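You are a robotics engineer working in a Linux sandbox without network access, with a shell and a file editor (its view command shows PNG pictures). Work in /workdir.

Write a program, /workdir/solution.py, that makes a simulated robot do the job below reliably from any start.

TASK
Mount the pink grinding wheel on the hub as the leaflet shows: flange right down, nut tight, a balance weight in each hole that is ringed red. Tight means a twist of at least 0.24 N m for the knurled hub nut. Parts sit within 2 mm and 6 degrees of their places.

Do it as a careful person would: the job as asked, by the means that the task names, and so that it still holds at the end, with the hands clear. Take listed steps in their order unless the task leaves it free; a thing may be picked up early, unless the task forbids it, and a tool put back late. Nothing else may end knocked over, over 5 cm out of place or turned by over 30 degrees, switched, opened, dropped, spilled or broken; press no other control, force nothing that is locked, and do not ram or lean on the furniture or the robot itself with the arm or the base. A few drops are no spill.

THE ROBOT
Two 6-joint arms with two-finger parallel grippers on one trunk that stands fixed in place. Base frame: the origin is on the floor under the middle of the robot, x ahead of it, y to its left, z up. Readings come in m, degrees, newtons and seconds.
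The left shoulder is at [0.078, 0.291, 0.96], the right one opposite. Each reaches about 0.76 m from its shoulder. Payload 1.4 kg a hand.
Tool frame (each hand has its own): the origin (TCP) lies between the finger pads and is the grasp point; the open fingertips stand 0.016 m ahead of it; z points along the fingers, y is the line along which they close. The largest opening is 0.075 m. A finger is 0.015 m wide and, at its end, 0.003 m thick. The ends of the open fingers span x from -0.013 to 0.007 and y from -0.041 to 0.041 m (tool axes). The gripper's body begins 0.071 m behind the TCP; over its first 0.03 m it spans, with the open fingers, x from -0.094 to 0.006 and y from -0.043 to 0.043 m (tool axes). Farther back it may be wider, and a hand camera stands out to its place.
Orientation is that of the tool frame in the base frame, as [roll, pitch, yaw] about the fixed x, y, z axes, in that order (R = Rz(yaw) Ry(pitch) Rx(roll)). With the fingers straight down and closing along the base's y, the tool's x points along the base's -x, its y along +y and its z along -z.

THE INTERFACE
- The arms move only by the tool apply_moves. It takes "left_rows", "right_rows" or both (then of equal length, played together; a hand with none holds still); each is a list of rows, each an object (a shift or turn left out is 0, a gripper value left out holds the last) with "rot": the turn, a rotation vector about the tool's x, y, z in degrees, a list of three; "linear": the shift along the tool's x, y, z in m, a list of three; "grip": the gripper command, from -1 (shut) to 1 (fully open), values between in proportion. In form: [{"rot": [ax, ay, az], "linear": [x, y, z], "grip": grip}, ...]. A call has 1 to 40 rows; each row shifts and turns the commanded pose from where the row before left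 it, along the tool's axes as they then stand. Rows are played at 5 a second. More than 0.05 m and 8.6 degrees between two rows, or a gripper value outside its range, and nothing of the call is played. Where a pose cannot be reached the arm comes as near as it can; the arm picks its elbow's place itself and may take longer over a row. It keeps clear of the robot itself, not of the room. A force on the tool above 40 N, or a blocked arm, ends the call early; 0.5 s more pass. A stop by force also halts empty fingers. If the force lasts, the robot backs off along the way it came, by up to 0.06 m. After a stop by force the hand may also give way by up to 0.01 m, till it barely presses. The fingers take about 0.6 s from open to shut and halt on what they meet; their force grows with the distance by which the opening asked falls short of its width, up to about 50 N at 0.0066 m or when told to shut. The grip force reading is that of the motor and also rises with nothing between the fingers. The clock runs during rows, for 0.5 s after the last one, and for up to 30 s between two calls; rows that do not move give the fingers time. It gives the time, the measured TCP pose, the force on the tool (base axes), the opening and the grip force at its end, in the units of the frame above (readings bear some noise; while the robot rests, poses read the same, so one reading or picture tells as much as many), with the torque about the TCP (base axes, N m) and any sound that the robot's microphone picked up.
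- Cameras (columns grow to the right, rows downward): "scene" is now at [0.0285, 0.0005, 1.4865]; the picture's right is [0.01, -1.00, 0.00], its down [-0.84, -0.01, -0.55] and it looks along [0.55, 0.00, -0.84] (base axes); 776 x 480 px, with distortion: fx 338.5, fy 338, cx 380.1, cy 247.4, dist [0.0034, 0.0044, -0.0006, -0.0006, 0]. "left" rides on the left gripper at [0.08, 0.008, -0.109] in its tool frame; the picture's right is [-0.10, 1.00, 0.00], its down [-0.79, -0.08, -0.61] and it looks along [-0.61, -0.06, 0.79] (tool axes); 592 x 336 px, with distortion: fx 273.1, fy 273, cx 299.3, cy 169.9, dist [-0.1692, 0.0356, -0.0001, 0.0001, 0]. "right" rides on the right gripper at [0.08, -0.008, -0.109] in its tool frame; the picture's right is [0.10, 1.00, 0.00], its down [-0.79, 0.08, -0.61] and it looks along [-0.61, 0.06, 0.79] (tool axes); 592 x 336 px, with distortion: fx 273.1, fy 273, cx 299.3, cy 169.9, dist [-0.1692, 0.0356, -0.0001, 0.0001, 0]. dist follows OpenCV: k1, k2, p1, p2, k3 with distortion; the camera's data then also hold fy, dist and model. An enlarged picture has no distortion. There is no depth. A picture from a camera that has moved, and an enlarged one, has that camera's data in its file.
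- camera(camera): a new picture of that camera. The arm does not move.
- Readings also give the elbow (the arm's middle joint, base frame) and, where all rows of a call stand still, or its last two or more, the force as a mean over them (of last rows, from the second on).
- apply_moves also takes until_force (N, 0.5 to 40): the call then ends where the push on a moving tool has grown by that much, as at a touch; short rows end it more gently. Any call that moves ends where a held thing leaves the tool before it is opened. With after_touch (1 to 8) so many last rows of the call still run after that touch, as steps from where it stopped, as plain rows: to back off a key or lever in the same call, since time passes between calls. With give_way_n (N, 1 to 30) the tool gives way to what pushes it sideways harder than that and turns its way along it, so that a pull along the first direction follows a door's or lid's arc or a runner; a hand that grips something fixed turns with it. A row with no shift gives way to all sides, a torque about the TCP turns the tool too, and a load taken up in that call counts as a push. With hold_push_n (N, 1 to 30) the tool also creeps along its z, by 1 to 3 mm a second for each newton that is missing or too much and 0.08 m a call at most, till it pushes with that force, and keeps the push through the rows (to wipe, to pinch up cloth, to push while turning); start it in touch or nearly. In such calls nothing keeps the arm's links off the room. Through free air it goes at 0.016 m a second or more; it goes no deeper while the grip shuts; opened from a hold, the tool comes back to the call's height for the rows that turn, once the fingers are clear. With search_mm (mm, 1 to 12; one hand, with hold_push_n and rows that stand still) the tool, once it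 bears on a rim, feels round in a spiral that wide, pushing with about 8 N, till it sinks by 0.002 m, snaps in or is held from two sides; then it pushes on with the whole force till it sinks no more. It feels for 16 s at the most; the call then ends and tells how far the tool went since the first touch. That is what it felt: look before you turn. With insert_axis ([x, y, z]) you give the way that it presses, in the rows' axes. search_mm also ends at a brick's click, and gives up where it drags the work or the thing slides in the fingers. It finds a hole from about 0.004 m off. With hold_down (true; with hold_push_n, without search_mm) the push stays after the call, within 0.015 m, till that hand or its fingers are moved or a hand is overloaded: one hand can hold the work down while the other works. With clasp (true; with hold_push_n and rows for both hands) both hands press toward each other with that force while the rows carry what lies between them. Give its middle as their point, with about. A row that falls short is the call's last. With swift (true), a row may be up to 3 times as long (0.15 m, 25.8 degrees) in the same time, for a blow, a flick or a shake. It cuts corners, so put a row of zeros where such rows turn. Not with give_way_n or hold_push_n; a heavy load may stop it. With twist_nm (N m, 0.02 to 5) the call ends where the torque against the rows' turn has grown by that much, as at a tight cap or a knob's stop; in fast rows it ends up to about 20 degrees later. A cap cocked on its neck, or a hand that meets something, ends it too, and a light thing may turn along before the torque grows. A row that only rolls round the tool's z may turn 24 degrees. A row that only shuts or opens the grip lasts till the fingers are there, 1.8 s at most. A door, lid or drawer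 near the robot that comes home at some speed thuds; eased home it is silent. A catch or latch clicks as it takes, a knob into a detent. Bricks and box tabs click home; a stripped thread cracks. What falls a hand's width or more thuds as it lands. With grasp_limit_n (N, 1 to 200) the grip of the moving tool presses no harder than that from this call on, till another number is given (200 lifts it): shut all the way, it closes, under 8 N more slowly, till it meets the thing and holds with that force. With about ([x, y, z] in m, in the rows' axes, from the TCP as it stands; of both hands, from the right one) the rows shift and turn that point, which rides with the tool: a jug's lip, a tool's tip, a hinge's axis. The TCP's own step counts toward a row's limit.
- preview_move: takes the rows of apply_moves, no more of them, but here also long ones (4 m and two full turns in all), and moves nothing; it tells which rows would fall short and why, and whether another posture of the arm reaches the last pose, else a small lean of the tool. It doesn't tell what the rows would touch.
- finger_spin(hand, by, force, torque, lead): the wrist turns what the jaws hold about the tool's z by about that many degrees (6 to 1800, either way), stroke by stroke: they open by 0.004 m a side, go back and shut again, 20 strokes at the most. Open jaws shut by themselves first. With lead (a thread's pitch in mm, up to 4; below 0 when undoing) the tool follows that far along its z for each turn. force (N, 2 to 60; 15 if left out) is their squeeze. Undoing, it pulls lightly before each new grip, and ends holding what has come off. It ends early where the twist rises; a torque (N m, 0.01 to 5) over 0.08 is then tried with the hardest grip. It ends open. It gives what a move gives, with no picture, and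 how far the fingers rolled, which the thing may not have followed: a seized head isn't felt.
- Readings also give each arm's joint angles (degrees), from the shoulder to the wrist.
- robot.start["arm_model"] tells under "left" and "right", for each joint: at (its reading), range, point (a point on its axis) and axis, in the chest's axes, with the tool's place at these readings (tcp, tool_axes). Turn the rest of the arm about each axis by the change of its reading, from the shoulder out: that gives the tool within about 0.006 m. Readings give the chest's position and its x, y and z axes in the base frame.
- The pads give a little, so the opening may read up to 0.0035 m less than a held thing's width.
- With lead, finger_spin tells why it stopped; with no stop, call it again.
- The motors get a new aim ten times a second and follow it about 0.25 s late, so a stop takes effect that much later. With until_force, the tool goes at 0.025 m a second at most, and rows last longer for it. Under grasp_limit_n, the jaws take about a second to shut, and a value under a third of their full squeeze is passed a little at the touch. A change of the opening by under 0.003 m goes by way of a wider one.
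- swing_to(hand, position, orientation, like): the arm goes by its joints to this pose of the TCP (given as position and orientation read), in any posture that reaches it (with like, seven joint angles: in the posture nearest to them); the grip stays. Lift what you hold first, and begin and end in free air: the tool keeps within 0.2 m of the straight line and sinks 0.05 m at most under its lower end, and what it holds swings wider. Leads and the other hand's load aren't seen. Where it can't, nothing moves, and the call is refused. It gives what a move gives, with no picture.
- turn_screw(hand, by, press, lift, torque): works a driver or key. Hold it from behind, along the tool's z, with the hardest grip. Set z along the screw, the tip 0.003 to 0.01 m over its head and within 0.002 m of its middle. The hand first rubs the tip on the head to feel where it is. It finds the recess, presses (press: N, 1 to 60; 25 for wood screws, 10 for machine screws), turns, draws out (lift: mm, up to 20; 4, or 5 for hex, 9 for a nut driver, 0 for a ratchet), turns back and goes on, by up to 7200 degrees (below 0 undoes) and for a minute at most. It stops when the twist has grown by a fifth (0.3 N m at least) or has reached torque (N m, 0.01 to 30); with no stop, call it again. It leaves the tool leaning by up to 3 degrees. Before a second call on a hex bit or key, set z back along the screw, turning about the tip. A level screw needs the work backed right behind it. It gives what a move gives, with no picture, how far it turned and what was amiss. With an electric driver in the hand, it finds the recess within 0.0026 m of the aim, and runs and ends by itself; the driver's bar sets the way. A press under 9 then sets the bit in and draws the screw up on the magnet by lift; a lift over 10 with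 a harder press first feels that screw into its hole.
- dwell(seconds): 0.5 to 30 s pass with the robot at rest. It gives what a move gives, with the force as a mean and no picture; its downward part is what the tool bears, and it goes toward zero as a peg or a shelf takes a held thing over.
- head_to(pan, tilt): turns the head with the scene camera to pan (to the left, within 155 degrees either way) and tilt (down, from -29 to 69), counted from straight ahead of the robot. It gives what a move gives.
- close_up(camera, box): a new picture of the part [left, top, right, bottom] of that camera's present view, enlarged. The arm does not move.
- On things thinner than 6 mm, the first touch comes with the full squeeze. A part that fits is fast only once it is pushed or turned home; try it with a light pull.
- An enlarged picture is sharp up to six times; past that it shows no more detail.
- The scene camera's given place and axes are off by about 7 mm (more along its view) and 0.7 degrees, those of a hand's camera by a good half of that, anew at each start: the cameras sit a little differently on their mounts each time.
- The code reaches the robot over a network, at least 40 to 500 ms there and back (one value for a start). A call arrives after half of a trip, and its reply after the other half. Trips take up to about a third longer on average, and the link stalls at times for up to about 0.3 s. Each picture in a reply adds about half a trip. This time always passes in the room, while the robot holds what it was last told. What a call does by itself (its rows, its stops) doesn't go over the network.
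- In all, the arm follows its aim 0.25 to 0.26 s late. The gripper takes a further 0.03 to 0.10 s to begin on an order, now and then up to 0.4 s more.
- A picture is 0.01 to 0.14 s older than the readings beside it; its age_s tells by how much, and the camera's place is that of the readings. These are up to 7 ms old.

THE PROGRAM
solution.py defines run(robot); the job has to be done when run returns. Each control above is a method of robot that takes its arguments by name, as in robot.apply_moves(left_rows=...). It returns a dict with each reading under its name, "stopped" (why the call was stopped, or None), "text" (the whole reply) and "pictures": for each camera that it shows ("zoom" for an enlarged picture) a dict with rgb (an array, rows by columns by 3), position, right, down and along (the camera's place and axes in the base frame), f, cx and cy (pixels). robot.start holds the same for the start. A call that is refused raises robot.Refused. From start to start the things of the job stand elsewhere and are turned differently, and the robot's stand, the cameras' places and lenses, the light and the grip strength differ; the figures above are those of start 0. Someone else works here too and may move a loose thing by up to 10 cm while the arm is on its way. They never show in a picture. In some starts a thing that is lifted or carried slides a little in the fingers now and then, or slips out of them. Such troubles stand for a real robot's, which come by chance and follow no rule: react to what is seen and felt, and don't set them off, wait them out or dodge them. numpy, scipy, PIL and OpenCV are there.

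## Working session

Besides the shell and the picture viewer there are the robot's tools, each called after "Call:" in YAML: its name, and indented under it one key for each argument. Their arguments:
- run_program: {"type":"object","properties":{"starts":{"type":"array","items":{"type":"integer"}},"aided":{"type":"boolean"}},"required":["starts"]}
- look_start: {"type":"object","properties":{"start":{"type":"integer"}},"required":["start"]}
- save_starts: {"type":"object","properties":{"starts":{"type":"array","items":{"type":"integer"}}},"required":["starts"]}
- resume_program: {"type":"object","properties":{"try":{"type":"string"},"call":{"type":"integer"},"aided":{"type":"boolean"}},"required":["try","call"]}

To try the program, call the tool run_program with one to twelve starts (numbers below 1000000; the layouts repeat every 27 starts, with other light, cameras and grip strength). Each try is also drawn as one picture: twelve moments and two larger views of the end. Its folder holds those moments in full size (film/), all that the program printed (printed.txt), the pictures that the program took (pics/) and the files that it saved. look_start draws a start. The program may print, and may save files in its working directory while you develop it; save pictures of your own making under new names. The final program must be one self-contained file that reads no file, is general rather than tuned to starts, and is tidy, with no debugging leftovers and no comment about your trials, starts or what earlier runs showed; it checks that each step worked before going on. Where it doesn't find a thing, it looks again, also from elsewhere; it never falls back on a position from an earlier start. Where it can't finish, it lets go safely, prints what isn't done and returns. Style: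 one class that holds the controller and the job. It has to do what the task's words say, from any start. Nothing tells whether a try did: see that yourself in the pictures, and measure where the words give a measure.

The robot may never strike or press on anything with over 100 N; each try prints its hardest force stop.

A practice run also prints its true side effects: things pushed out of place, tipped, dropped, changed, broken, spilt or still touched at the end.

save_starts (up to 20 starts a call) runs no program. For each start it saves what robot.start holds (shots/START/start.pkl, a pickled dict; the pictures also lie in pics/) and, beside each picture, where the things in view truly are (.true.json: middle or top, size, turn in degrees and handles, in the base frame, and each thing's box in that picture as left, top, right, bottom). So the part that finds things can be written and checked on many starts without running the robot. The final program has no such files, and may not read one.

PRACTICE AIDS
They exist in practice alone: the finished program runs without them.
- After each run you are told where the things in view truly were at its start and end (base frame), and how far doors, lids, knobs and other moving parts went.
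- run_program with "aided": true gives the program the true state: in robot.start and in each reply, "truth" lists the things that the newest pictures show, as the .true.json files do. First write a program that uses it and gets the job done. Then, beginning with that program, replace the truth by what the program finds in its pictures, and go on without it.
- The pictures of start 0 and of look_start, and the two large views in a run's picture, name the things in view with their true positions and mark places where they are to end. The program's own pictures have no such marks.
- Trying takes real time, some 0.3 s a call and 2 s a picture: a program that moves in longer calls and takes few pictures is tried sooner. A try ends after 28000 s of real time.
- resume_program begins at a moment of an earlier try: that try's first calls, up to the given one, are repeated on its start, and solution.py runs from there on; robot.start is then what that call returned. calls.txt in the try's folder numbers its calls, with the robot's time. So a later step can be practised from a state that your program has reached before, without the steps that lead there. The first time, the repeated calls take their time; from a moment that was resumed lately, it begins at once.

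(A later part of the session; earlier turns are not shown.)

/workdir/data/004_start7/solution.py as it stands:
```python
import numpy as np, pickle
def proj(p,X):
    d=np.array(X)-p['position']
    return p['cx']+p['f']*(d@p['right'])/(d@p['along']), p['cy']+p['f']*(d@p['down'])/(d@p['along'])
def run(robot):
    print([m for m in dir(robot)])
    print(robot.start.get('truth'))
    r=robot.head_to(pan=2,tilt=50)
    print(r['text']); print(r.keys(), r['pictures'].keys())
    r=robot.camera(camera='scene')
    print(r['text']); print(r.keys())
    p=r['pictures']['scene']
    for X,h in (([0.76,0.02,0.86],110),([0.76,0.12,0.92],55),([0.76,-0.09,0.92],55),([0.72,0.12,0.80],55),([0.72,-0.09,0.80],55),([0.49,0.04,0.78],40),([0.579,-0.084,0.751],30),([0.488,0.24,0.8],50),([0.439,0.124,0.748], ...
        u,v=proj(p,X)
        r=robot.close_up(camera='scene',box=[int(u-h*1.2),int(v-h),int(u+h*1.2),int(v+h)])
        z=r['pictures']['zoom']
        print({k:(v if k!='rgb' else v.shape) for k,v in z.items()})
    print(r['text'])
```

```bash
cd /workdir && md5sum solution.py backup/solution_073.py && wc -l src/* && diff -r src backup/src_073; cat tools/build.sh
```

```text
d2ff48ed52594c1d0c2d6ffe3a943e0a  solution.py
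d2ff48ed52594c1d0c2d6ffe3a943e0a  backup/solution_073.py
  137 src/a_geom.py
  220 src/b_vision.py
  126 src/c_arm.py
  376 src/d_class.py
  260 src/e_look.py
  124 src/f_plan.py
  231 src/g_handle.py
   77 src/h_nut.py
   79 src/i_job.py
 1630 total
diff -r src/d_class.py backup/src_073/d_class.py
23,26c23,25
< # 'disc' is a flange that has fallen upside down: it is pinched at its rim.
< WIDTHS = dict(wheel=0.016, ring=0.049, flange=0.033, disc=0.012, nut=0.031, weight=0.012)
< OPENINGS = dict(wheel=0.044, ring=0.068, flange=0.05, disc=0.03, nut=0.048, weight=0.034)
< RELEASES = dict(wheel=0.044, ring=0.055, flange=0.046, disc=0.055, nut=0.044, weight=0.02)
---
> WIDTHS = dict(wheel=0.016, ring=0.049, flange=0.033, nut=0.031, weight=0.012)
> OPENINGS = dict(wheel=0.044, ring=0.068, flange=0.05, nut=0.048, weight=0.034)
> RELEASES = dict(wheel=0.044, ring=0.055, flange=0.046, nut=0.044, weight=0.02)
diff -r src/f_plan.py backup/src_073/f_plan.py
88,101d87
<     def plan_turning(self):
<         """Best way to turn the flange right side up: cost, arm, grasp, hold and pose at the end."""
<         turns, slopes = np.mgrid[0:360:10, 25:46:5].reshape(2, -1)
<         rims = turn('z', turns) @ shift(-0.038, 0, 0.01) @ turn('y', -slopes) @ shift(z=-0.014)
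<         tipped = turn('z', turns) @ shift(0.038) @ turn('y', slopes) @ shift(-0.038)
<         ends, ways = np.vstack([spot @ tipped for spot in self.free_spots('flange')]), []
<         for pinch in leaning(0, 90) @ turn('z', [-90, 90]) @ shift(0.002, 0, -0.005):
<             grips, hold = rims @ pinch, inv(shift(-0.038, 0, 0.005) @ pinch)
<             taking = self.awkwardness('flange', self.poses['flange'] @ grips, OPENINGS['disc'])
<             giving = self.awkwardness('flange', ends @ inv(hold), RELEASES['disc'])
<             ways += [(take.min() + give.min(), arm, grips[take.argmin()], hold, ends[give.argmin()])
<                      for arm, take, give in zip(self.arms, taking, giving)]
<         return min(ways, key=lambda way: way[0])
< 
#!/bin/bash
# build.sh            -> final solution.py
# build.sh dev [e.py] -> with logging hooks (and an experiment's run())
cd /workdir
if [ "$1" = dev ]; then cat src/*.py tools/dev.py $2 > solution.py; else cat src/*.py > solution.py; fi
python3 -c "import ast;ast.parse(open('solution.py').read())"
python3 tools/smoke.py && echo smoke ok
```

```bash
cd /workdir && cat src/a_geom.py src/b_vision.py
```

```text
"""Mounts the grinding wheel, flange, nut and balance weights on the hub.

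Parts are located by fitting their outlines to enlarged pictures. The scene camera
gives the common frame; each look with a hand camera tells how far that arm truly is
from its readings. Lengths are in metres, except in the shape tables (millimetres).
"""
from contextlib import suppress
from types import SimpleNamespace

import cv2
import numpy as np
from numpy.linalg import inv, norm
from scipy.optimize import least_squares
from scipy.spatial import ConvexHull
from scipy.spatial.transform import Rotation


# ---------------------------------------------------------------- frames

def shift(x=0.0, y=0.0, z=0.0):
    pose = np.eye(4)
    pose[:3, 3] = x, y, z
    return pose


def turn(axis, degrees):
    """Turn about 'x', 'y' or 'z'; an array of angles gives an array of poses."""
    angle = np.radians(degrees)
    i, j = {'x': (1, 2), 'y': (2, 0), 'z': (0, 1)}[axis]
    pose = np.tile(np.eye(4), np.shape(angle) + (1, 1))
    pose[..., i, i] = pose[..., j, j] = np.cos(angle)
    pose[..., j, i], pose[..., i, j] = np.sin(angle), -np.sin(angle)
    return pose


def carry(pose, points):
    """Points given in a frame, as seen from that frame's parent."""
    if pose.ndim > 2:
        return points @ np.swapaxes(pose[..., :3, :3], -1, -2) + pose[..., None, :3, 3]
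    return np.asarray(points) @ pose[:3, :3].T + pose[:3, 3]


def gap(start, end):
    """Shift and rotation vector (parent axes) that take one pose to another."""
    rotation = Rotation.from_matrix(end[:3, :3] @ start[:3, :3].T)
    return np.r_[end[:3, 3] - start[:3, 3], rotation.as_rotvec()]


def moved(pose, step):
    """The pose after a shift and a turn about its own origin, as given by gap."""
    result = shift(*(pose[:3, 3] + step[:3]))
    result[:3, :3] = Rotation.from_rotvec(step[3:]).as_matrix() @ pose[:3, :3]
    return result


def tilt(pose):
    return np.degrees(np.arccos(np.clip(pose[2, 2], -1, 1)))


def heading(pose):
    return np.degrees(np.arctan2(pose[1, 0] - pose[0, 1], pose[0, 0] + pose[1, 1]))


def upright(pose):
    return shift(*pose[:3, 3]) @ turn('z', heading(pose))


def belief(millimetres, degrees, axes=np.eye(4)):
    """Information matrix of a pose known to these spreads along the given axes."""
    spread = np.r_[np.ones(3) * millimetres / 1000, np.radians(np.ones(3) * degrees)]
    basis = np.kron(np.eye(2), axes[:3, :3])
    return basis @ np.diag(spread ** -2.0) @ basis.T


# ---------------------------------------------------------------- shapes
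# solids: (bore radius, [(radius, z), ...]) bodies of revolution
# rings:  (radius, z, x, y) circular edges
# sides:  (radius, z from, z to) cylinder walls, seen as two straight edges
# lines:  straight edges through the listed corners
# mark:   (x, z, degrees between the places where it may be) the red mark that shows the flat

def shape(solids=(), rings=(), sides=(), lines=(), mark=None):
    return dict(solids=list(solids), rings=[(*ring, 0, 0)[:4] for ring in rings],
                sides=list(sides), lines=list(lines), mark=mark)


def stacked(lower, upper, height):
    return shape(
        lower['solids'] + [(bore, [(r, z + height) for r, z in profile])
                           for bore, profile in upper['solids']],
        lower['rings'] + [(r, z + height, x, y) for r, z, x, y in upper['rings']],
        lower['sides'] + [(r, a + height, b + height) for r, a, b in upper['sides']])


FLANGE_HOLES = [(30.5 * np.cos(a), 30.5 * np.sin(a)) for a in np.radians(range(0, 360, 45))]
SHAPES = dict(
    hub=shape(
        [(0, [(52, 0), (52, 10.5), (50.5, 12), (18, 12.01), (18, 53.99), (38, 54), (38, 62),
              (15.7, 62.01), (15.7, 75.2), (13.7, 77), (9.5, 77.01), (9.5, 99), (8, 99.01),
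              (8, 116.3), (7, 117.3)])],
        [(52, 0), (52, 10.5), (18, 12.1), (38, 53.9), (38, 62), (15.7, 62.1), (15.7, 75.2),
         (7, 117.3), (4, 12.4, 40, 0)],
        [(52, 0, 10), (18, 12, 54), (38, 54, 62), (15.7, 62, 75), (8, 100, 116)],
        mark=(42, 12.4, 2)),
    wheel=shape(
        [(17, [(62.5, -8), (62.5, 8)])],
        [(r, side * z) for r, z in ((62.5, 8.01), (40.1, 8.05), (17.1, 8.05)) for side in (-1, 1)],
        [(62.5, -8, 8)]),
    flange=shape(
        [(10.3, [(38, 0.6), (38, 9.4), (37.4, 10), (16.5, 10.01), (16.5, 21.4), (15.9, 22)])],
        [(38, 0.6), (38, 9.45), (16.5, 10.4), (15.9, 22.05)]
        + [(3.4, 10.1, x, y) for x, y in FLANGE_HOLES],
        [(38, 0.6, 9.4), (16.5, 10.4, 21.4)],
        mark=(13, 22, 45)),
    nut=shape(
        [(8.4, [(11.6, 0), (11.6, 4.99), (14.9, 5), (15.7, 5.7), (15.7, 15.1), (14.9, 16)])],
        [(8.56, -0.05), (11.7, 0.5), (15.8, 5.7), (15.8, 15.1), (15, 16.05), (8.56, 16.05)],
        [(15.9, 5.7, 15.1)]),
    weight=shape(
        [(0, [(2.45, 0), (2.45, 6.99), (5.5, 7), (6, 7.65), (6, 21.9), (5, 22.9)])],
        [(2.5, 0.55), (6, 7.65), (6, 21.9), (5, 22.93)],
        [(2.5, 0.5, 7), (6, 7.6, 22)]),
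)
FINGER_SLANT = [(-9.4, 14), (-17.8, 5), (-24.5, -5), (-34, -20), (-44.3, -35)]    # x, z
FINGER_BACK = [(3.2, 14), (5.1, 4), (6.6, -6), (13.7, -25), (24.2, -50)]    # thickness, z
FINGER_END = 16.5


def finger_shape(opening):
    lines, half = [], opening * 500
    for side in (-1, 1):
        lines += [[(x, side * half, z) for x, z in FINGER_SLANT],
                  [(4, side * (half + t), z) for t, z in FINGER_BACK],
                  [(4, side * (half + t), FINGER_END) for t in (0.3, 1.1, 2)]]
    return shape(lines=lines)


# ---------------------------------------------------------------- pictures
# A view is a picture's dict with 'pose' (right, down, along, position) added.

RED, BLUE, YELLOW, WOOD = (1, -2, 1), (-1, 0, 1), (-1, 3, -2), (-1, 3.5, -2)    # see tint


def as_view(picture, frame=np.eye(4)):
    pose = np.eye(4)
    pose[:3] = np.transpose([picture[key] for key in ('right', 'down', 'along', 'position')])
    return dict(picture, pose=inv(frame) @ pose)


def project(view, points):
    local = (points - view['pose'][:3, 3]) @ view['pose'][:3, :3]
    flat = local[..., :2] / np.maximum(local[..., 2:], 0.01)
    k1, k2 = view.get('dist', (0, 0))[:2]
    r2 = (flat ** 2).sum(-1, keepdims=True)
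    return flat * (1 + k1 * r2 + k2 * r2 ** 2) * view['f'] + (view['cx'], view['cy'])


def on_level(view, pixels, height):
    """Where the rays through pixels of an undistorted view meet a level plane."""
    flat = (np.asarray(pixels, float) - (view['cx'], view['cy'])) / view['f']
    rays = np.concatenate([flat, np.ones_like(flat[..., :1])], -1) @ view['pose'][:3, :3].T
    return view['pose'][:3, 3] + rays * (height - view['pose'][2, 3]) / rays[..., 2:]


def sample(image, pixels):
    grid = pixels.reshape(len(pixels), -1, 2).astype(np.float32)
    values = cv2.remap(image, grid[..., 0], grid[..., 1], cv2.INTER_LINEAR,
                       borderMode=cv2.BORDER_REPLICATE)
    return values.reshape(pixels.shape[:-1] + image.shape[2:])


def visible(view, points, bodies):
    """Which points neither the fingers nor any (shape, pose) of bodies hide."""
    rays = view['pose'][:3, 3] - points
    rays /= norm(rays, axis=1, keepdims=True)
    probes = points[:, None] + rays[:, None] * np.geomspace(0.0005, 0.13, 44)[:, None]
    hidden = np.zeros(len(points), bool)
    for body, pose in bodies:
        local = carry(inv(pose), probes) * 1000
        radius = np.hypot(local[..., 0], local[..., 1])
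        for bore, profile in body['solids']:
            outer, heights = np.transpose(profile)
            inside = radius < np.interp(local[..., 2], heights, outer, 0, 0) - 0.03
            hidden |= (inside & (radius >= bore)).any(1)
    if 'fingers' in view:
        hidden |= sample(view['fingers'], project(view, points)) > 0
    return ~hidden


def outline(view, body, pose, others=()):
    """Points on a shape's visible edges, their pixels and the edges' normals there."""
    eye = carry(inv(pose), view['pose'][:3, 3]) * 1000
    density = view['f'] / norm(eye) / 5
    points, tangents, lines = [], [], list(body['lines'])
    for r, z, x, y in body['rings']:
        a = np.linspace(0, 2 * np.pi, int(np.clip(2 * np.pi * r * density, 10, 140)), False)
        points.append(np.c_[x + r * np.cos(a), y + r * np.sin(a), z + 0 * a])
        tangents.append(np.c_[-np.sin(a), np.cos(a), 0 * a])
    for r, low, high in body['sides']:
        for side in (-1, 1):
            a = np.arctan2(eye[1], eye[0]) + side * np.arccos(r / max(r, norm(eye[:2])))
            lines.append([(r * np.cos(a), r * np.sin(a), z) for z in (low, high)])
    for corners in map(np.array, lines):
        for a, b in zip(corners, corners[1:]):
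            count = int(np.clip(norm(b - a) * density, 2, 30))
            points.append(np.linspace(a, b, count + 2)[1:-1])
            tangents.append(np.tile((b - a) / norm(b - a), (count, 1)))
    points = carry(pose, np.vstack(points) / 1000)
    shown = visible(view, points, [(body, pose), *others])
    points, tangents = points[shown], np.vstack(tangents)[shown] @ pose[:3, :3].T
    pixels = project(view, points)
    normals = (project(view, points + 1e-5 * tangents) - pixels)[:, ::-1] * (1, -1)
    return points, pixels, normals / (norm(normals, axis=1, keepdims=True) + 1e-12)


def toned(rgb):
    return cv2.GaussianBlur(16 * np.sqrt(rgb.astype(np.float32) + 8), (0, 0), 0.7)


def edge_offsets(view, pixels, normals, reach):
    """Distance along each normal to the likeliest edge, and that edge's weight."""
    if 'toned' not in view:
        view['toned'] = toned(view['rgb'])
    steps = np.arange(-reach - 1, reach + 1.1, 0.5)
    across = pixels[:, None] + normals[:, None] * steps[:, None]
    along = (normals[:, ::-1] * (1, -1))[:, None]
    colour = sum(sample(view['toned'], across + along * d) for d in (-2, 0, 2)) / 3
    slope = norm(colour[:, 2:] - colour[:, :-2], axis=2)
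    before, here, after, steps = slope[:, :-2], slope[:, 1:-1], slope[:, 2:], steps[2:-2]
    peaks = (here > before) & (here >= after) & (here > 2.5)
    best = (peaks * np.sqrt(here) * np.exp(-(steps / reach) ** 2)).argmax(1)
    at = np.arange(len(pixels)), best
    fine = 0.25 * (before - after)[at] / np.minimum((before + after - 2 * here)[at], -1e-6)
    return np.where(peaks[at], steps[best] + fine, 0), peaks[at] * np.minimum(here[at] / 10, 1)


def edge_equations(view, body, pose, others, reach):
    points, pixels, normals = outline(view, body, pose, others)
    height, width = view['rgb'].shape[:2]
    inside = ((pixels > 2) & (pixels < (width - 3, height - 3))).all(1)
    points, pixels, normals = points[inside], pixels[inside], normals[inside]
    if not len(points):
        return np.zeros((0, 6)), np.zeros(0), np.zeros(0)
    pull = np.stack([((project(view, points + step) - pixels) * normals).sum(1) * 1e6
                     for step in np.eye(3) * 1e-6], 1)
    return (np.c_[pull, np.cross(points - pose[:3, 3], pull)],
            *edge_offsets(view, pixels, normals, reach))


def refine(views, body, pose, expected, prior, others=(), reaches=(9, 7, 5, 4, 3, 2.5, 2.5)):
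    """Fits a shape to the edges near it: pose, share of matched edge, information."""
    for reach in reaches:
        parts = [edge_equations(view, body, pose, others, reach) for view in views]
        rows, offsets, weights = map(np.concatenate, zip(*parts))
        step = np.zeros(6)
        for spread in reach * np.array([0.5, 0.5, 0.25, 0.25, 0.25]):
            trust = weights / (1 + ((offsets - rows @ step) / spread) ** 2) ** 2 / spread
            information = rows.T @ (rows * trust[:, None])
            step = np.linalg.solve(information + prior,
                                   rows.T @ (trust * offsets) + prior @ gap(pose, expected))
        pose = moved(pose, step)
    matched = np.sqrt(weights) @ (np.abs(offsets - rows @ step) < 0.9)
    return pose, matched / (len(weights) + 10), information


def edge_maps(view):
    """At half size, how clearly an edge faces each of twelve directions."""
    if 'edges' not in view:
        image = toned(cv2.resize(view['rgb'], None, fx=0.5, fy=0.5, interpolation=cv2.INTER_AREA))
        dx, dy = cv2.Sobel(image, -1, 1, 0) / 8, cv2.Sobel(image, -1, 0, 1) / 8
        power = (dx ** 2 + dy ** 2).sum(2) + 1e-6
        shares = [((dx * np.cos(a) + dy * np.sin(a)) ** 2).sum(2) / power
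                  for a in np.arange(12, dtype=np.float32) * np.float32(np.pi / 12)]
        view['edges'] = [cv2.GaussianBlur(share ** 4 * power / (power + 12), (0, 0), 1)
                         for share in shares]
    return view['edges']


def slide(view, body, pose, span, others=()):
    """Best matches of a shape shifted across and along the view by up to span."""
    eye, axes = view['pose'][:3, 3], view['pose'][:3, :3]
    depth = (pose[:3, 3] - eye) @ axes[:, 2]
    half = int(np.clip(span * view['f'] / depth / 2, 2, 110))
    maps = [np.pad(edges, half, constant_values=0.15) for edges in edge_maps(view)]
    size, found = np.array(view['edges'][0].shape[::-1]), []
    count = min(int(span / depth / 0.03), 4)
    for scale in 1 + 0.03 * np.arange(-count, count + 1):
        scaled = shift(*(pose[:3, 3] - eye) * (scale - 1)) @ pose
        points, pixels, normals = outline(view, body, scaled, others)
        cells = np.round(pixels / 2 - 0.25).astype(int)
        inside = ((cells >= 0) & (cells < size)).all(1)
        if inside.sum() < 8:
            continue
        bins = np.round(np.arctan2(normals[:, 1], normals[:, 0]) / np.pi * 12).astype(int) % 12
        score = sum(maps[k][v:v + 2 * half + 1, u:u + 2 * half + 1]
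                    for (u, v), k in zip(cells[inside], bins[inside])) / inside.sum()
        v, u = np.unravel_index(score.argmax(), score.shape)
        metres = 2 * (points[inside].mean(0) - eye) @ axes[:, 2] / view['f']
        found.append((score.max(), shift(*axes[:, :2] @ (u - half, v - half) * metres) @ scaled))
    return found


def locate(views, body, guesses, span, prior, others=()):
    """Searches around each guess, then refines the best matches; as refine."""
    found = [(score, pose, guess) for guess in guesses
             for score, pose in slide(views[0], body, guess, span, others)]
    found = sorted(found, key=lambda match: -match[0])[:3] or [(0, guesses[0], guesses[0])]
    return max((refine(views, body, pose, guess, prior, others) for _, pose, guess in found),
               key=lambda fit: fit[1])


def tint(view, mix, blur=1.0):
    """A mix of the logarithms of red, green and blue, counted from the picture's median."""
    smooth = cv2.GaussianBlur(view['rgb'].astype(np.float32), (0, 0), blur)
    values = np.log(smooth + 10) @ np.float32(mix)
    return values - np.median(values)


def patch(view, pixels):
    """Mask of the convex patch around pixels."""
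    mask = np.zeros(view['rgb'].shape[:2], np.uint8)
    cv2.fillConvexPoly(mask, cv2.convexHull(np.int32(pixels)), 1)
    return cv2.dilate(mask, np.ones((7, 7), np.uint8)) > 0


def spots(values, size, count):
    """Pixels of the strongest blobs of about that radius."""
    blob, around = [cv2.GaussianBlur(values, (0, 0), size * share) for share in (0.5, 1.5)]
    score = blob - around
    for _ in range(count):
        _, strength, _, pixel = cv2.minMaxLoc(score)
        if strength > 0.04:
            yield pixel
        cv2.circle(score, pixel, int(2 * size), 0, -1)


def regions(mask, least):
    """Outlines of a mask's regions that are wider than least (holes filled), largest first."""
    def outlines(image):
        return cv2.findContours(image, cv2.RETR_EXTERNAL, cv2.CHAIN_APPROX_NONE)[0]

    filled = cv2.fillPoly(np.uint8(mask), outlines(np.uint8(mask)), 1)
    wide = cv2.morphologyEx(filled, cv2.MORPH_OPEN, np.ones((least, least)))
    return [line[:, 0] for line in sorted(outlines(wide), key=cv2.contourArea, reverse=True)]


def redness(view, pose, points):
    """Mean redness over each group of points, given in millimetres in a part's frame."""
    return sample(tint(view, RED), project(view, carry(pose, np.array(points) / 1000))).mean(-1)


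def face_mark(view, body, pose, degrees=None):
    """The pose turned about its axis so that the shape's red mark lies on the one seen."""
    x, z, pitch = body['mark']
    spins = turn('z', np.arange(0, 360, degrees or pitch))
    marks = carry(spins, [(x + d, 0, z) for d in (-1, 0, 1)])
    return pose @ spins[redness(view, pose, marks).argmax()]
```

```bash
cd /workdir && cat src/c_arm.py src/d_class.py
```

```text
# ---------------------------------------------------------------- arm geometry
# Joints, in degrees: swing, shoulder, elbow, wrist pitch, wrist yaw, roll.

LOWEST = np.array([-140, -88, 30, -88, -88, -118])
HIGHEST = np.array([140, 118, 175, 88, 88, 118])
SHOULDER, UPPER_ARM, FOREARM, CRANK, WRIST = 0.02, 0.264, 0.245, 0.06, 0.074
HAND = shift(0.044, 0, 0.1663)
FINGER_CUTS = [(16.5, -8, 3), (4, -18, 5), (-6, -25, 6.6), (-20, -34, 12), (-32, -54, 17),
               (-44, -74, 22), (-56, -94, 25), (-71, -94, 25)]    # z, least x, thickness (mm)
FOREARM_POINTS = np.linspace((0, 0, 0), (0, 0, -0.12), 4)    # within 4.5 cm of these
RAISE = np.array([0, -5, 1, 0, 0, 0])    # lifts the hand by about 4 cm
PEDESTAL = (-4.85, 0, 5, 0.86)    # the robot's own base plate, as a post: x, y, radius, top
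BACKLASH = np.array([0.17, 0, 0, 0, 0.1, 0.07])    # the motors' play to either side
SOFTNESS = np.array([0.72, 0.72, 0.72, 5.7, 5.7, 5.7])    # degrees for a newton metre
ROUGHNESS = np.array([0.05, 0.13, 0.16, 0.04, 0.04, 0.5])    # scatter of the smallest steps


def forearm_end(arm, joints):
    return (shift(*arm.base) @ turn('z', joints[..., 0]) @ shift(SHOULDER)
            @ turn('y', joints[..., 1]) @ shift(z=UPPER_ARM)
            @ turn('y', joints[..., 2]) @ shift(-CRANK, 0, FOREARM))


def forward(arm, joints):
    return (forearm_end(arm, joints) @ turn('y', joints[..., 3]) @ shift(z=WRIST)
            @ turn('x', joints[..., 4]) @ turn('z', joints[..., 5]) @ HAND)


def inverse(arm, pose):
    """Joint angles for tool poses; not a number where a pose is too far away."""
    x, y, z = np.moveaxis((pose @ inv(HAND))[..., :3, 3] - arm.base, -1, 0)
    swing = np.arctan2(y, x)
    local = turn('z', -np.degrees(swing)) @ pose
    pitch = (np.arctan2(local[..., 0, 2], local[..., 2, 2]) + 0.5) % (2 * np.pi) - 0.5
    out, up = np.hypot(x, y) - SHOULDER - WRIST * np.sin(pitch), z - WRIST * np.cos(pitch)
    link = np.hypot(FOREARM, CRANK)
    with np.errstate(invalid='ignore'):
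        bend = np.arccos((out ** 2 + up ** 2 - UPPER_ARM ** 2 - link ** 2) / (2 * UPPER_ARM * link))
    shoulder = np.arctan2(out, up) - np.arctan2(np.sin(bend), UPPER_ARM / link + np.cos(bend))
    elbow = bend + np.arctan2(CRANK, FOREARM)
    return np.degrees(np.stack([swing, shoulder, elbow, pitch - shoulder - elbow,
                                -np.arcsin(np.clip(local[..., 1, 2], -1, 1)),
                                np.arctan2(local[..., 1, 0], local[..., 1, 1])], -1))


def margin(joints):
    """Degrees to the nearest joint limit."""
    return np.nan_to_num(np.minimum(joints - LOWEST, HIGHEST - joints).min(-1), nan=-90)


def pedestal_gap(arm, joints):
    """How far the forearm's end is from where the robot's guard for its own base stops it."""
    beyond = forearm_end(arm, joints)[..., [0, 2], 3] - (0.15, 0.845)
    return norm(np.maximum(beyond, 0), axis=-1) - 0.06


def jacobian(arm, joints, point=np.eye(4)):
    """How a frame riding on the tool shifts and turns for a degree of each joint."""
    poses = forward(arm, joints + np.vstack([np.zeros(6), np.eye(6) * 0.01])) @ point
    return np.transpose([gap(poses[0], pose) * 100 for pose in poses[1:]])


def leaning(azimuth, lean):
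    """Tool pointing down, its fingertips swung by lean towards azimuth."""
    return turn('z', azimuth) @ turn('y', 180 - lean)


def finger_sections(opening):
    """Corners of cuts across both fingers, from tip to root, in the tool frame."""
    return np.array([[[(x, side * (opening * 500 + t), z) for x in (slant, 5) for t in (0, thick)]
                      for z, slant, thick in FINGER_CUTS] for side in (-1, 1)]) / 1000


def hand_pieces(opening):
    """Convex pieces of the fingers, then the gripper's body, the wrist and the camera."""
    boxes = [((-94, -44, 6), (-45, 0, 45), (-71, -105)),
             ((-80, -44, -8), (-38, 38), (-135, -170, -205))]
    camera = [(x, y, z) for x, z in ((103, -124), (90, -104), (45, -115), (45, -135), (85, -138))
              for y in (-21, 21)]
    return ([np.vstack(cuts) for finger in finger_sections(opening)
             for cuts in zip(finger, finger[1:])]
            + [np.stack(np.meshgrid(*box), -1).reshape(-1, 3) / 1000 for box in boxes]
            + [np.array(camera) / 1000])


def hand_points(opening):
    """Points on the hand and on the line of sight from its camera to the fingertips."""
    sight = np.linspace((0.008, 0, 0), (0.06, 0, -0.08), 9)
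    slants = finger_sections(opening)[:, 2:-1, :2]
    between = (slants[:, 1:] + slants[:, :-1]).reshape(-1, 3) / 2
    return np.unique(np.vstack([*hand_pieces(opening), between, sight]), axis=0)


def hand_distance(points, opening):
    """Roughly how far points, given in the tool frame, lie outside the hand."""
    faces = [np.unique(ConvexHull(piece).equations.round(5), axis=0)
             for piece in hand_pieces(opening)]
    return np.min([(points @ face[:, :3].T + face[:, 3]).max(-1) for face in faces], 0)


def part_points(body):
    """Points on the outside of a shape."""
    return np.array([(r * np.cos(a), r * np.sin(a), z) for _, profile in body['solids']
                     for r, z in profile for a in np.radians(range(0, 360, 30))]) / 1000


def posts_of(body, pose):
    """Upright posts (x, y, radius, top) that cover a shape."""
    if abs(pose[2, 2]) > 0.95:
        return [(*pose[:2, 3], r / 1000, pose[2, 3] + pose[2, 2] * z / 1000)
                for r, z in dict(body['solids'][0][1]).items()]
    return [(x, y, 0.004, z) for x, y, z in carry(pose, part_points(body)) if z >= pose[2, 3]]


def clearance(points, posts, slack=0):
    """Least distance from each set of points to the posts; below zero inside one."""
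    least = np.full(points.shape[:-2], 0.05)
    low, high = points.reshape(-1, 3).min(0) - 0.1, points.reshape(-1, 3).max(0) + 0.1
    xs, ys, zs = np.moveaxis(points, -1, 0).astype(np.float32, order='C')
    for x, y, radius, top in np.float32(posts):
        if low[0] - radius < x < high[0] + radius and low[2] < top:
            aside = np.sqrt((xs - x) ** 2 + (ys - y) ** 2) - radius
            least = np.minimum(least, (np.maximum(aside, zs - top) - np.float32(slack)).min(-1))
    return least


# ---------------------------------------------------------------- the job

PARTS = ('wheel', 'flange', 'nut', 'first weight', 'second weight')
# Colour, radius and height of the blob that betrays a part, and how far off its axis that lies.
CUES = dict(hub=(BLUE, 0.05, 0.02, 0.05), wheel=(BLUE, 0.035, 0.074, 0.05),
            flange=(RED, 0.006, 0.01, 0.04), nut=(BLUE, 0.015, 0.012, 0.015),
            weight=(YELLOW, 0.007, 0.015, 0.012))
# Colour that tells a part from things of like outline, where on it that shows, and how strongly.
PROOFS = dict(wheel=(RED, [(0.05, 0, 0), (0, 0.05, 0), (-0.05, 0, 0), (0, -0.05, 0)], 0.2),
              weight=(YELLOW, [(0, 0, 0.015)], 0.7))
CRADLE = shape([(0, [(70, -74), (70, -30)])])    # from the middle of the wheel standing in it
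LEDGES = [(0.068, 0.078), (0.038, 0.088)]    # radius and top of the mounted wheel and flange
BENCH_HEIGHT = 0.75    # where the search for the hub begins
MATCHED = 0.45    # least share of a shape's edges that counts as seeing it
GLIMPSED = 0.35    # the same for a part at the fingers, which the arm may half hide

# By part: the height of its origin above the bench when mounted, and its weight.
SEATS = dict(wheel=0.07, flange=0.078, nut=0.1, weight=0.081)
WEIGHTS = dict(wheel=4.2, flange=4.1, nut=0.6, weight=0.2)
# The width that is gripped, and the openings that go round it and that let go of it.
# 'ring' is a wheel that has fallen over: it is gripped between its bore and its rim.
# 'disc' is a flange that has fallen upside down: it is pinched at its rim.
WIDTHS = dict(wheel=0.016, ring=0.049, flange=0.033, disc=0.012, nut=0.031, weight=0.012)
OPENINGS = dict(wheel=0.044, ring=0.068, flange=0.05, disc=0.03, nut=0.048, weight=0.034)
RELEASES = dict(wheel=0.044, ring=0.055, flange=0.046, disc=0.055, nut=0.044, weight=0.02)
# The rims that a part passes on its way down: how far above its seat it meets each,
# how far towards the flat it keeps there, and how well it has to be lined up (millimetres).
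RIMS = dict(wheel=[(55.3, 0, 2), (15.5, 0, 0.6)], flange=[(39.3, 1.2, 0.8), (21, 0.3, 0.6)],
            nut=[(17.3, 0, 0.5)], weight=[(7, 0, 0.45)])
PAST = 2.3    # below a rim, where its chamfer ends
# Heights above the seat: where the hand aims, where it may let go, and where a part counts as on.
DEPTHS = dict(wheel=(6, 10, 4), flange=(-4, 2, 2.3), nut=(5, 10.5, 12), weight=(-3, 4, 2.5))
TWIST = 0.38    # newton metres, safely above the 0.24 that count as tight
IDLE_TWIST = 0.15    # about what the joints' friction alone makes the torque read
MOST_TURNS = 12
STRAINED, UNSAFE = 50, 300    # costs of a plan
MOST_TRIES = 8    # for each part


def kind(name):
    return name.split()[-1]


def grasps(manner, lying=False):
    """Tool poses in a part's frame, by turn about the part and by lean; the cost of each lean."""
    turns = turn('z', np.arange(0, 360, 2.5 if manner == 'wheel' else 7.5)[:, None])
    if manner == 'ring':
        leans, sides = np.tile(np.arange(15, 56, 5), 2), np.repeat([-0.0375, 0.0375], 9)
        pads = [shift(0, side, 0.0045) for side in sides]
        return turns @ pads @ leaning(0, leans) @ shift(0.002, 0, -0.01), ((leans - 25) / 15) ** 2
    if manner == 'wheel':
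        leans = np.arange(-45, 46, 7.5)
        rim = (turns @ shift(-0.044) @ turn('z', leans) @ turn('y', 90) @ turn('z', 90)
               @ shift(0.002, 0, -0.0165))
        return np.vstack([rim, turn('x', 180) @ rim]), (leans / 40) ** 2
    leans = np.arange(-50, 101, 5.0)
    cos, sin = np.cos(np.radians(leans)), np.abs(np.sin(np.radians(leans)))
    # The fingertips' corners keep above the part's foot, and off the bench under a lying part.
    heights = dict(flange=12, nut=3.5, weight=10.5 - lying)[manner] + 6.5 * cos + 7 * sin
    backs = lying * np.sign(leans) * (4.5 - 6.5 * sin - 7 * np.abs(cos))
    pads = [shift(back / 1000, 0, height / 1000) for back, height in zip(backs, heights)]
    blind = np.exp((leans - 50) / 2) * (manner != 'flange')    # the camera sees the holes edge on
    return (turns @ pads @ leaning(0, leans) @ shift(0.002, 0, -0.01),
            ((leans - 15) / 20) ** 2 + blind)


class WheelMounter:
    """Controller and job. A step that fails raises RuntimeError and is tried afresh."""

    def __init__(self, robot):
        self.robot = robot
        self.troubles = RuntimeError, ValueError, cv2.error, robot.Refused
        self.arms = [self.describe(name) for name in ('left', 'right')]
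        self.note(robot.start)
        for arm in self.arms:
            arm.command = inverse(arm, arm.reading)
            arm.lens = as_view(robot.start['pictures'][arm.name], arm.reading)
        self.scene = as_view(robot.start['pictures']['scene'])
        self.pan = 0
        self.shapes = {name: SHAPES[kind(name)] for name in ('hub', *PARTS)}
        self.poses = {}
        self.mounted = []
        self.ringed = []
        self.threaded = self.tight = False    # the nut
        self.jams = dict(wheel=0, flange=0)
        self.bench = BENCH_HEIGHT
        self.cradle = []
        self.clutter = []

    def describe(self, name):
        start = self.robot.start
        points = np.add(start['arm_model'][name]['point'], start['chest position'])
        return SimpleNamespace(
            name=name, base=np.r_[points[0, :2], points[1, 2]],
            zero=np.zeros(6), stand=np.eye(4), sightings=[],    # true pose against readings
            offset=np.eye(4),    # stand, as corrected by the latest look
            bias=np.zeros(6), friction=np.array([0.45, 1.3, 0.9, 1.4, 1.2, 1.05]),    # in degrees
            doubt=np.tile(np.eye(2) * 0.1, (6, 1, 1)),    # covariance of bias and friction
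            kick=np.zeros((2, 6)),    # learnt extra for a tap, backwards and forwards
            engaged=False,    # whether the fingers have gone round a part and not yet backed out
            origin=None,    # offset, hold and the part's pose when it was picked up
            manner=None,    # how the part is gripped: as its kind is, or as a ring
            held=None, hold=np.eye(4))    # the part in the hand, and its pose in the tool frame

    # ------------------------------------------------------------ moving

    def note(self, reply):
        self.state = reply
        for arm in self.arms:
            arm.reading = shift(*reply[arm.name + '_position'])
            angles = reply[arm.name + '_orientation']
            arm.reading[:3, :3] = Rotation.from_euler('xyz', angles, degrees=True).as_matrix()

    @staticmethod
    def joints(arm):
        motors = inverse(arm, arm.reading)
        return motors - BACKLASH * np.tanh((arm.command - motors) / 0.15)

    def opening(self, arm):
        return self.state[arm.name + '_grip_width']

    def tool(self, arm, joints=None):
        """Where the tool truly is, now or at the given joint readings."""
        joints = self.joints(arm) if joints is None else joints
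        return arm.offset @ forward(arm, joints + arm.zero)

    @staticmethod
    def joints_for(arm, pose):
        return inverse(arm, inv(arm.offset) @ pose) - arm.zero

    @staticmethod
    def sag(arm, joints, push=0):
        """How far the command must lie off the joints to hold them there, pushing down so hard."""
        load = (WEIGHTS[kind(arm.held)] if arm.held else 0) - push
        return arm.bias + load * np.degrees(jacobian(arm, joints, arm.hold)[2]) * SOFTNESS

    @staticmethod
    def lag(arm, joints):
        """How far friction keeps moving joints behind; the shoulder's grows with the reach."""
        return arm.friction * (1, max(50 + joints[1], 40) / 80, 1, 1, 1, 1)

    def nearest_joints(self, arm, pose):
        """Joint angles for a pose; at the arm's limits, its position counts before its turn."""
        def misfit(joints):
            return np.r_[gap(self.tool(arm, joints) @ arm.hold, goal) * (50, 50, 50, 1, 1, 0.5),
                         100 * min(pedestal_gap(arm, joints) - 0.012, 0)]

        sag, spare = self.sag(arm, self.joints(arm)), arm.friction + 1
        low, high = LOWEST - sag + spare, HIGHEST - sag - spare
        exact, goal = self.joints_for(arm, pose), pose @ arm.hold
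        start = np.clip(self.joints(arm) if np.isnan(exact).any() else exact, low, high)
        return least_squares(misfit, start, bounds=(low, high)).x

    def play(self, arm, commands, **options):
        """Sends one row for each of the commanded joint angles; gives why it stopped, if it did."""
        commands = np.vstack([arm.command, commands])
        # A call that ends far from its command counts as blocked, so friction bears part of a load.
        commands[-1, 1:4] += max(-self.sag(arm, commands[-1])[1:4].sum() - 8, 0) / 3
        commands[1:] = np.clip(commands[1:], LOWEST + 0.5, HIGHEST - 0.5)
        poses = forward(arm, commands)
        steps = [gap(np.eye(4), inv(a) @ b) for a, b in zip(poses, poses[1:])]
        rows = [dict(linear=step[:3].tolist(), rot=np.degrees(step[3:]).tolist()) for step in steps]
        if any(norm(row['linear']) > 0.049 or norm(row['rot']) > 8.5 for row in rows):
            options['swift'] = True
        for first in range(0, len(rows), 40):
            options[arm.name + '_rows'] = rows[first:first + 40]
            self.note(self.robot.apply_moves(**options))
            fell_short = 'out of reach' in self.state['text']
            stopped = self.state['stopped'] or ('out of reach' if fell_short else None)
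            if stopped:
                break
        arm.command = commands[-1]
        lost = arm.held and self.opening(arm) < 0.004 and self.unload(arm)
        if stopped:
            self.take_command(arm)
        if lost:
            raise RuntimeError(f'the {lost} slipped out of the fingers')
        return stopped

    def take_command(self, arm):
        """After a stop, makes the commanded pose a known one again."""
        joints = self.joints(arm)
        arm.command = np.clip(joints + self.sag(arm, joints), LOWEST + 0.5, HIGHEST - 0.5)
        pose = forward(arm, arm.command)
        angles = Rotation.from_matrix(pose[:3, :3]).as_euler('xyz', degrees=True)
        with suppress(self.robot.Refused):
            self.note(self.robot.swing_to(hand=arm.name, position=pose[:3, 3].tolist(),
                                          orientation=angles.tolist(),
                                          like=self.state[arm.name + '_joint angles']))

    @staticmethod
    def pace(arm, commands, speed):
        """Rows that run the command through the given joint angles at an even pace."""
        commands = np.vstack([arm.command, commands])
        fine = np.vstack([np.linspace(a, b, 12) for a, b in zip(commands, commands[1:])])
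        poses = forward(arm, fine)
        steps = np.array([gap(a, b) for a, b in zip(poses, poses[1:])])
        way = np.maximum(norm(steps[:, :3], axis=1) / 0.035, norm(steps[:, 3:], axis=1) / 0.13)
        way = np.r_[0, np.cumsum(np.maximum(way, np.abs(np.diff(fine, axis=0)).max(1) / 9))]
        marks = np.linspace(0, way[-1], int(way[-1] / speed) + 3)[1:]
        return list(np.transpose([np.interp(marks, way, joint) for joint in fine.T]))

    def lead(self, arm, path):
        """Commands that keep ahead of a path by what friction holds back, and the last ways."""
        commands, ways = [], np.zeros(6)
        for a, b in zip(path, path[1:]):
            ways = np.where(np.abs(b - a) > 0.1, np.sign(b - a), ways)
            commands += [at + self.sag(arm, at) + self.lag(arm, at) * ways for at in (a, b)]
        return commands, ways

    def follow(self, arm, path, speed=1.0):
        """Takes the joints along a path through free air and leaves them at ease."""
        path = np.vstack([self.joints(arm), path])
        for share in (1, 0.4):
            commands, ways = self.lead(arm, path)
            rows = self.pace(arm, commands, speed * share)
            stopped = self.play(arm, rows + rows[-1:] * 2 + [path[-1] + self.sag(arm, path[-1])])
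            if not stopped or np.abs(path[-1] - self.joints(arm)).max() < 3:
                return self.learn(arm, path, ways, rows[-1])
            distances = norm(path - self.joints(arm), axis=1)
            leg = (distances[:-1] + distances[1:] - norm(np.diff(path, axis=0), axis=1)).argmin()
            path = np.vstack([self.joints(arm), path[leg + 1:]])
        raise RuntimeError(f'the {arm.name} arm was {stopped}')

    def learn(self, arm, path, ways, command):
        """Updates bias and friction from how far the joints stayed behind at the end of a path."""
        joints = self.joints(arm)
        lag = self.lag(arm, joints) * ways
        change = min(0.01 + 0.001 * np.ptp(path, axis=0).sum(), 0.08)
        arm.doubt += np.diag([1 if arm.held else 0.2, 0.1]) * change
        surprises = np.clip(command - joints - self.sag(arm, joints) - lag, -1, 1)
        for j in np.flatnonzero(ways):
            row, surprise = np.array([1, lag[j] / arm.friction[j]]), surprises[j]
            if ((joints[j] - path[:, j]) * ways[j]).max() < 0.3:    # it never broke loose
                surprise = ways[j] * max(surprise * ways[j] - 0.3, 0)
            gain = arm.doubt[j] @ row / (row @ arm.doubt[j] @ row + 0.2)
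            arm.bias[j] = np.clip(arm.bias[j] + gain[0] * surprise, -2, 2)
            arm.friction[j] = np.clip(arm.friction[j] + gain[1] * surprise, 0.2, 2.5)
            arm.doubt[j] -= np.outer(gain, row @ arm.doubt[j])

    def tap(self, arm, step):
        """Moves stuck joints by a fraction of a degree with one short pulse of the command."""
        before, ways = self.joints(arm), np.sign(step)
        side = np.int32(step > 0), np.arange(6)
        rest = before + self.sag(arm, before)
        pulse = ways * (1.4 * self.lag(arm, before) + arm.kick[side]) + 2.2 * step
        parts = [pulse * group for group in np.repeat(np.eye(2), 3, 1)]    # the wrist goes last
        rows = [rest + on * part for part in parts if part.any() for on in (1, 0, 0)]
        self.play(arm, [rest] + rows, swift=True)
        missed = (step - self.joints(arm) + before) * ways
        stuck = missed > 0.8 * np.abs(step)
        arm.kick[side] = np.clip(arm.kick[side] + np.clip(1.2 * missed + 0.15 * stuck, -0.4, 0.4),
                                 -1, 2.5)

    def settle(self, arm, goal, across, upward=1.5, angle=2.0, look=None):
        """Brings the held part, or else the tool, within these millimetres and degrees of goal."""
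        scale = np.sqrt(belief((across, across, upward), angle))
        if arm.held:    # what counts is where a dip will take it
            scale[:2, 2] = self.dip_step(arm, 1000 / across)[1][:2]
        learnt = arm.bias.copy(), arm.friction.copy(), arm.kick.copy()
        for count in range(20):
            if look:
                look()
            joints, weighting = self.joints(arm), scale / max(1, count / 10)
            error = weighting @ gap(self.tool(arm) @ arm.hold, goal)
            slopes = weighting @ jacobian(arm, joints + arm.zero, arm.hold)
            step = self.easiest_step(slopes, error, joints + self.sag(arm, joints), arm.friction)
            if np.abs(error).max() < 1 or not step.any():
                break
            if np.abs(step).max() > 1.2:
                self.follow(arm, joints + step * (np.abs(step) > 0.4), 0.4)
            else:
                self.tap(arm, step)
        else:    # a hand that rests on something tells nothing about its joints
            arm.bias, arm.friction, arm.kick = learnt
        if np.abs(error[:3]).max() > 4:
            raise RuntimeError(f'the {arm.name} hand does not get into place')

    @staticmethod
    def easiest_step(slopes, error, joints, lag):
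        """The joint step that cancels an error with the fewest and the finest joints."""
        options = []
        for used in np.ndindex(*[2] * 6):
            part = slopes * used
            step = np.linalg.solve(part.T @ part + np.eye(6) * 0.05, part.T @ error)
            scatter = norm(part, axis=0) * (ROUGHNESS + 0.15 * np.minimum(np.abs(step), 1))
            command = joints + step + np.sign(step) * (lag + 0.5)
            if not ((command > HIGHEST) & (step > 0) | (command < LOWEST) & (step < 0)).any():
                left = np.abs(error - part @ step)
                cost = np.hypot(norm(left), norm(scatter)) + 4 * max(left.max() - 1, 0)
                options.append((cost, step))
        return min(options, key=lambda option: option[0])[1]

    def line(self, arm, pose):
        """Joint angles along the straight line from the tool to a pose."""
        start = self.tool(arm)
        step = gap(start, pose)
        shares = np.linspace(0, 1, int(norm(step[:3]) / 0.04) + 2)[1:]
        return [self.nearest_joints(arm, moved(start, step * share)) for share in shares]

    def straight(self, arm, pose):
        self.follow(arm, self.line(arm, pose), 0.4)

    def dip_step(self, arm, depth):
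        """The shoulder's turn that lowers the held part by depth, and the shift that it gives."""
        slope = jacobian(arm, self.joints(arm) + arm.zero, arm.hold)[:3, 1]
        return -depth / slope[2], -depth * slope / slope[2]

    def dip(self, arm, depth):
        """Lowers or lifts by the shoulder alone, so that friction keeps the other joints put."""
        joints, command = self.joints(arm), arm.command.copy()
        command[1] = (joints + self.sag(arm, joints) + np.sign(depth) * self.lag(arm, joints))[1]
        command[1] += self.dip_step(arm, depth)[0]
        self.play(arm, self.pace(arm, command, 0.1) + [command])

    def work_in(self, arm, goal, push=0):
        """Presses the held part towards a pose, wiggling the joints so that nothing sticks."""
        start, end = self.joints(arm), self.nearest_joints(arm, goal @ inv(arm.hold))
        rows = np.arange(1, 31)[:, None]
        wiggle = np.sin(2 * np.pi * (rows / (5, 1, 7.5, 6, 6, 5) + (0, 0.25, 0, 0, 0.25, 0.25)))
        fading = np.clip(np.minimum(rows, 30 - rows) / 4, 0, 1)
        self.play(arm, start + (end - start) * np.minimum(rows / 18, 1) + self.sag(arm, end, push)
                  + 1.3 * self.lag(arm, end) * wiggle * fading)

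    def ease(self, arm):
        """Takes all push off the arm where it stands."""
        joints = self.joints(arm)
        self.play(arm, self.pace(arm, joints + self.sag(arm, joints), 0.3))

    def room(self, arm, joints, opening, without, doubt=0):
        """How far the arm and its load stay from all things but one, at each set of joint angles.

        With doubt, points count as that much closer for each metre from the fingers' ends.
        """
        def slack(points):
            return doubt * np.clip(norm(points, axis=-1) - 0.04, 0, 0.08)

        tools, hand = self.tool(arm, joints), hand_points(opening)
        if arm.held:
            hand = np.vstack([hand, carry(arm.hold, part_points(self.shapes[arm.held]))])
        posts, spikes = [(0, 0, 9, self.bench), PEDESTAL, *self.clutter], []
        for name in self.poses.keys() - {without}:
            posts += posts_of(self.shapes[name], self.poses[name])
            if name not in ('wheel', 'flange'):    # slim enough to get between the hand's points
                spikes += list(carry(self.poses[name], part_points(self.shapes[name])[-24::4]))
        spikes = carry(inv(tools), np.reshape(spikes, (-1, 3)))
        forearm = carry(arm.offset @ forearm_end(arm, joints + arm.zero), FOREARM_POINTS)
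        return np.min([clearance(carry(tools, hand), posts, slack(hand)),
                       clearance(forearm, posts, 0.045),
                       (hand_distance(spikes, opening) - slack(spikes)).min(-1, initial=1)], 0)

    def travel(self, arm, goal):
        """Goes to joint angles by the lowest way that keeps hand and load clear of things."""
        start, raises = self.joints(arm), np.array(list(np.ndindex(6, 6)))
        paths = np.array([[start, start + RAISE * a, goal + RAISE * b, goal] for a, b in raises])
        fine = np.hstack([np.linspace(paths[:, i], paths[:, i + 1], count, axis=1)
                          for i, count in enumerate((5, 30, 5))])
        room = self.room(arm, fine, self.opening(arm), arm.held)
        wanted = np.minimum(room[0, 0] + 0.001 * norm(fine - start, axis=2),
                            room[0, -1] + 0.001 * norm(fine - goal, axis=2))
        best = (1000 * (np.minimum(wanted, 0.04) - room).max(1) + raises.sum(1)).argmin()
        self.follow(arm, paths[best][[False, *(raises[best] > 0), True]], 0.7 if arm.held else 1)

    def park(self, arm):
        aside = np.array([np.sign(arm.base[1]) * 50, -5, 85, 80, 0, 0])
        if np.abs(self.joints(arm) - aside).max() > 8:
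            self.travel(arm, aside)
        self.take_command(arm)    # a stop of the other arm resets this one's command too
        arm.offset = arm.stand

    def grip(self, arm, opening, force=200):
        """Sets the opening; at zero the fingers shut with at most that force."""
        rows = [dict(grip=min(opening / 0.0375 - 1, 1)), {}]
        self.note(self.robot.apply_moves(**{arm.name + '_rows': rows}, grasp_limit_n=force))
```

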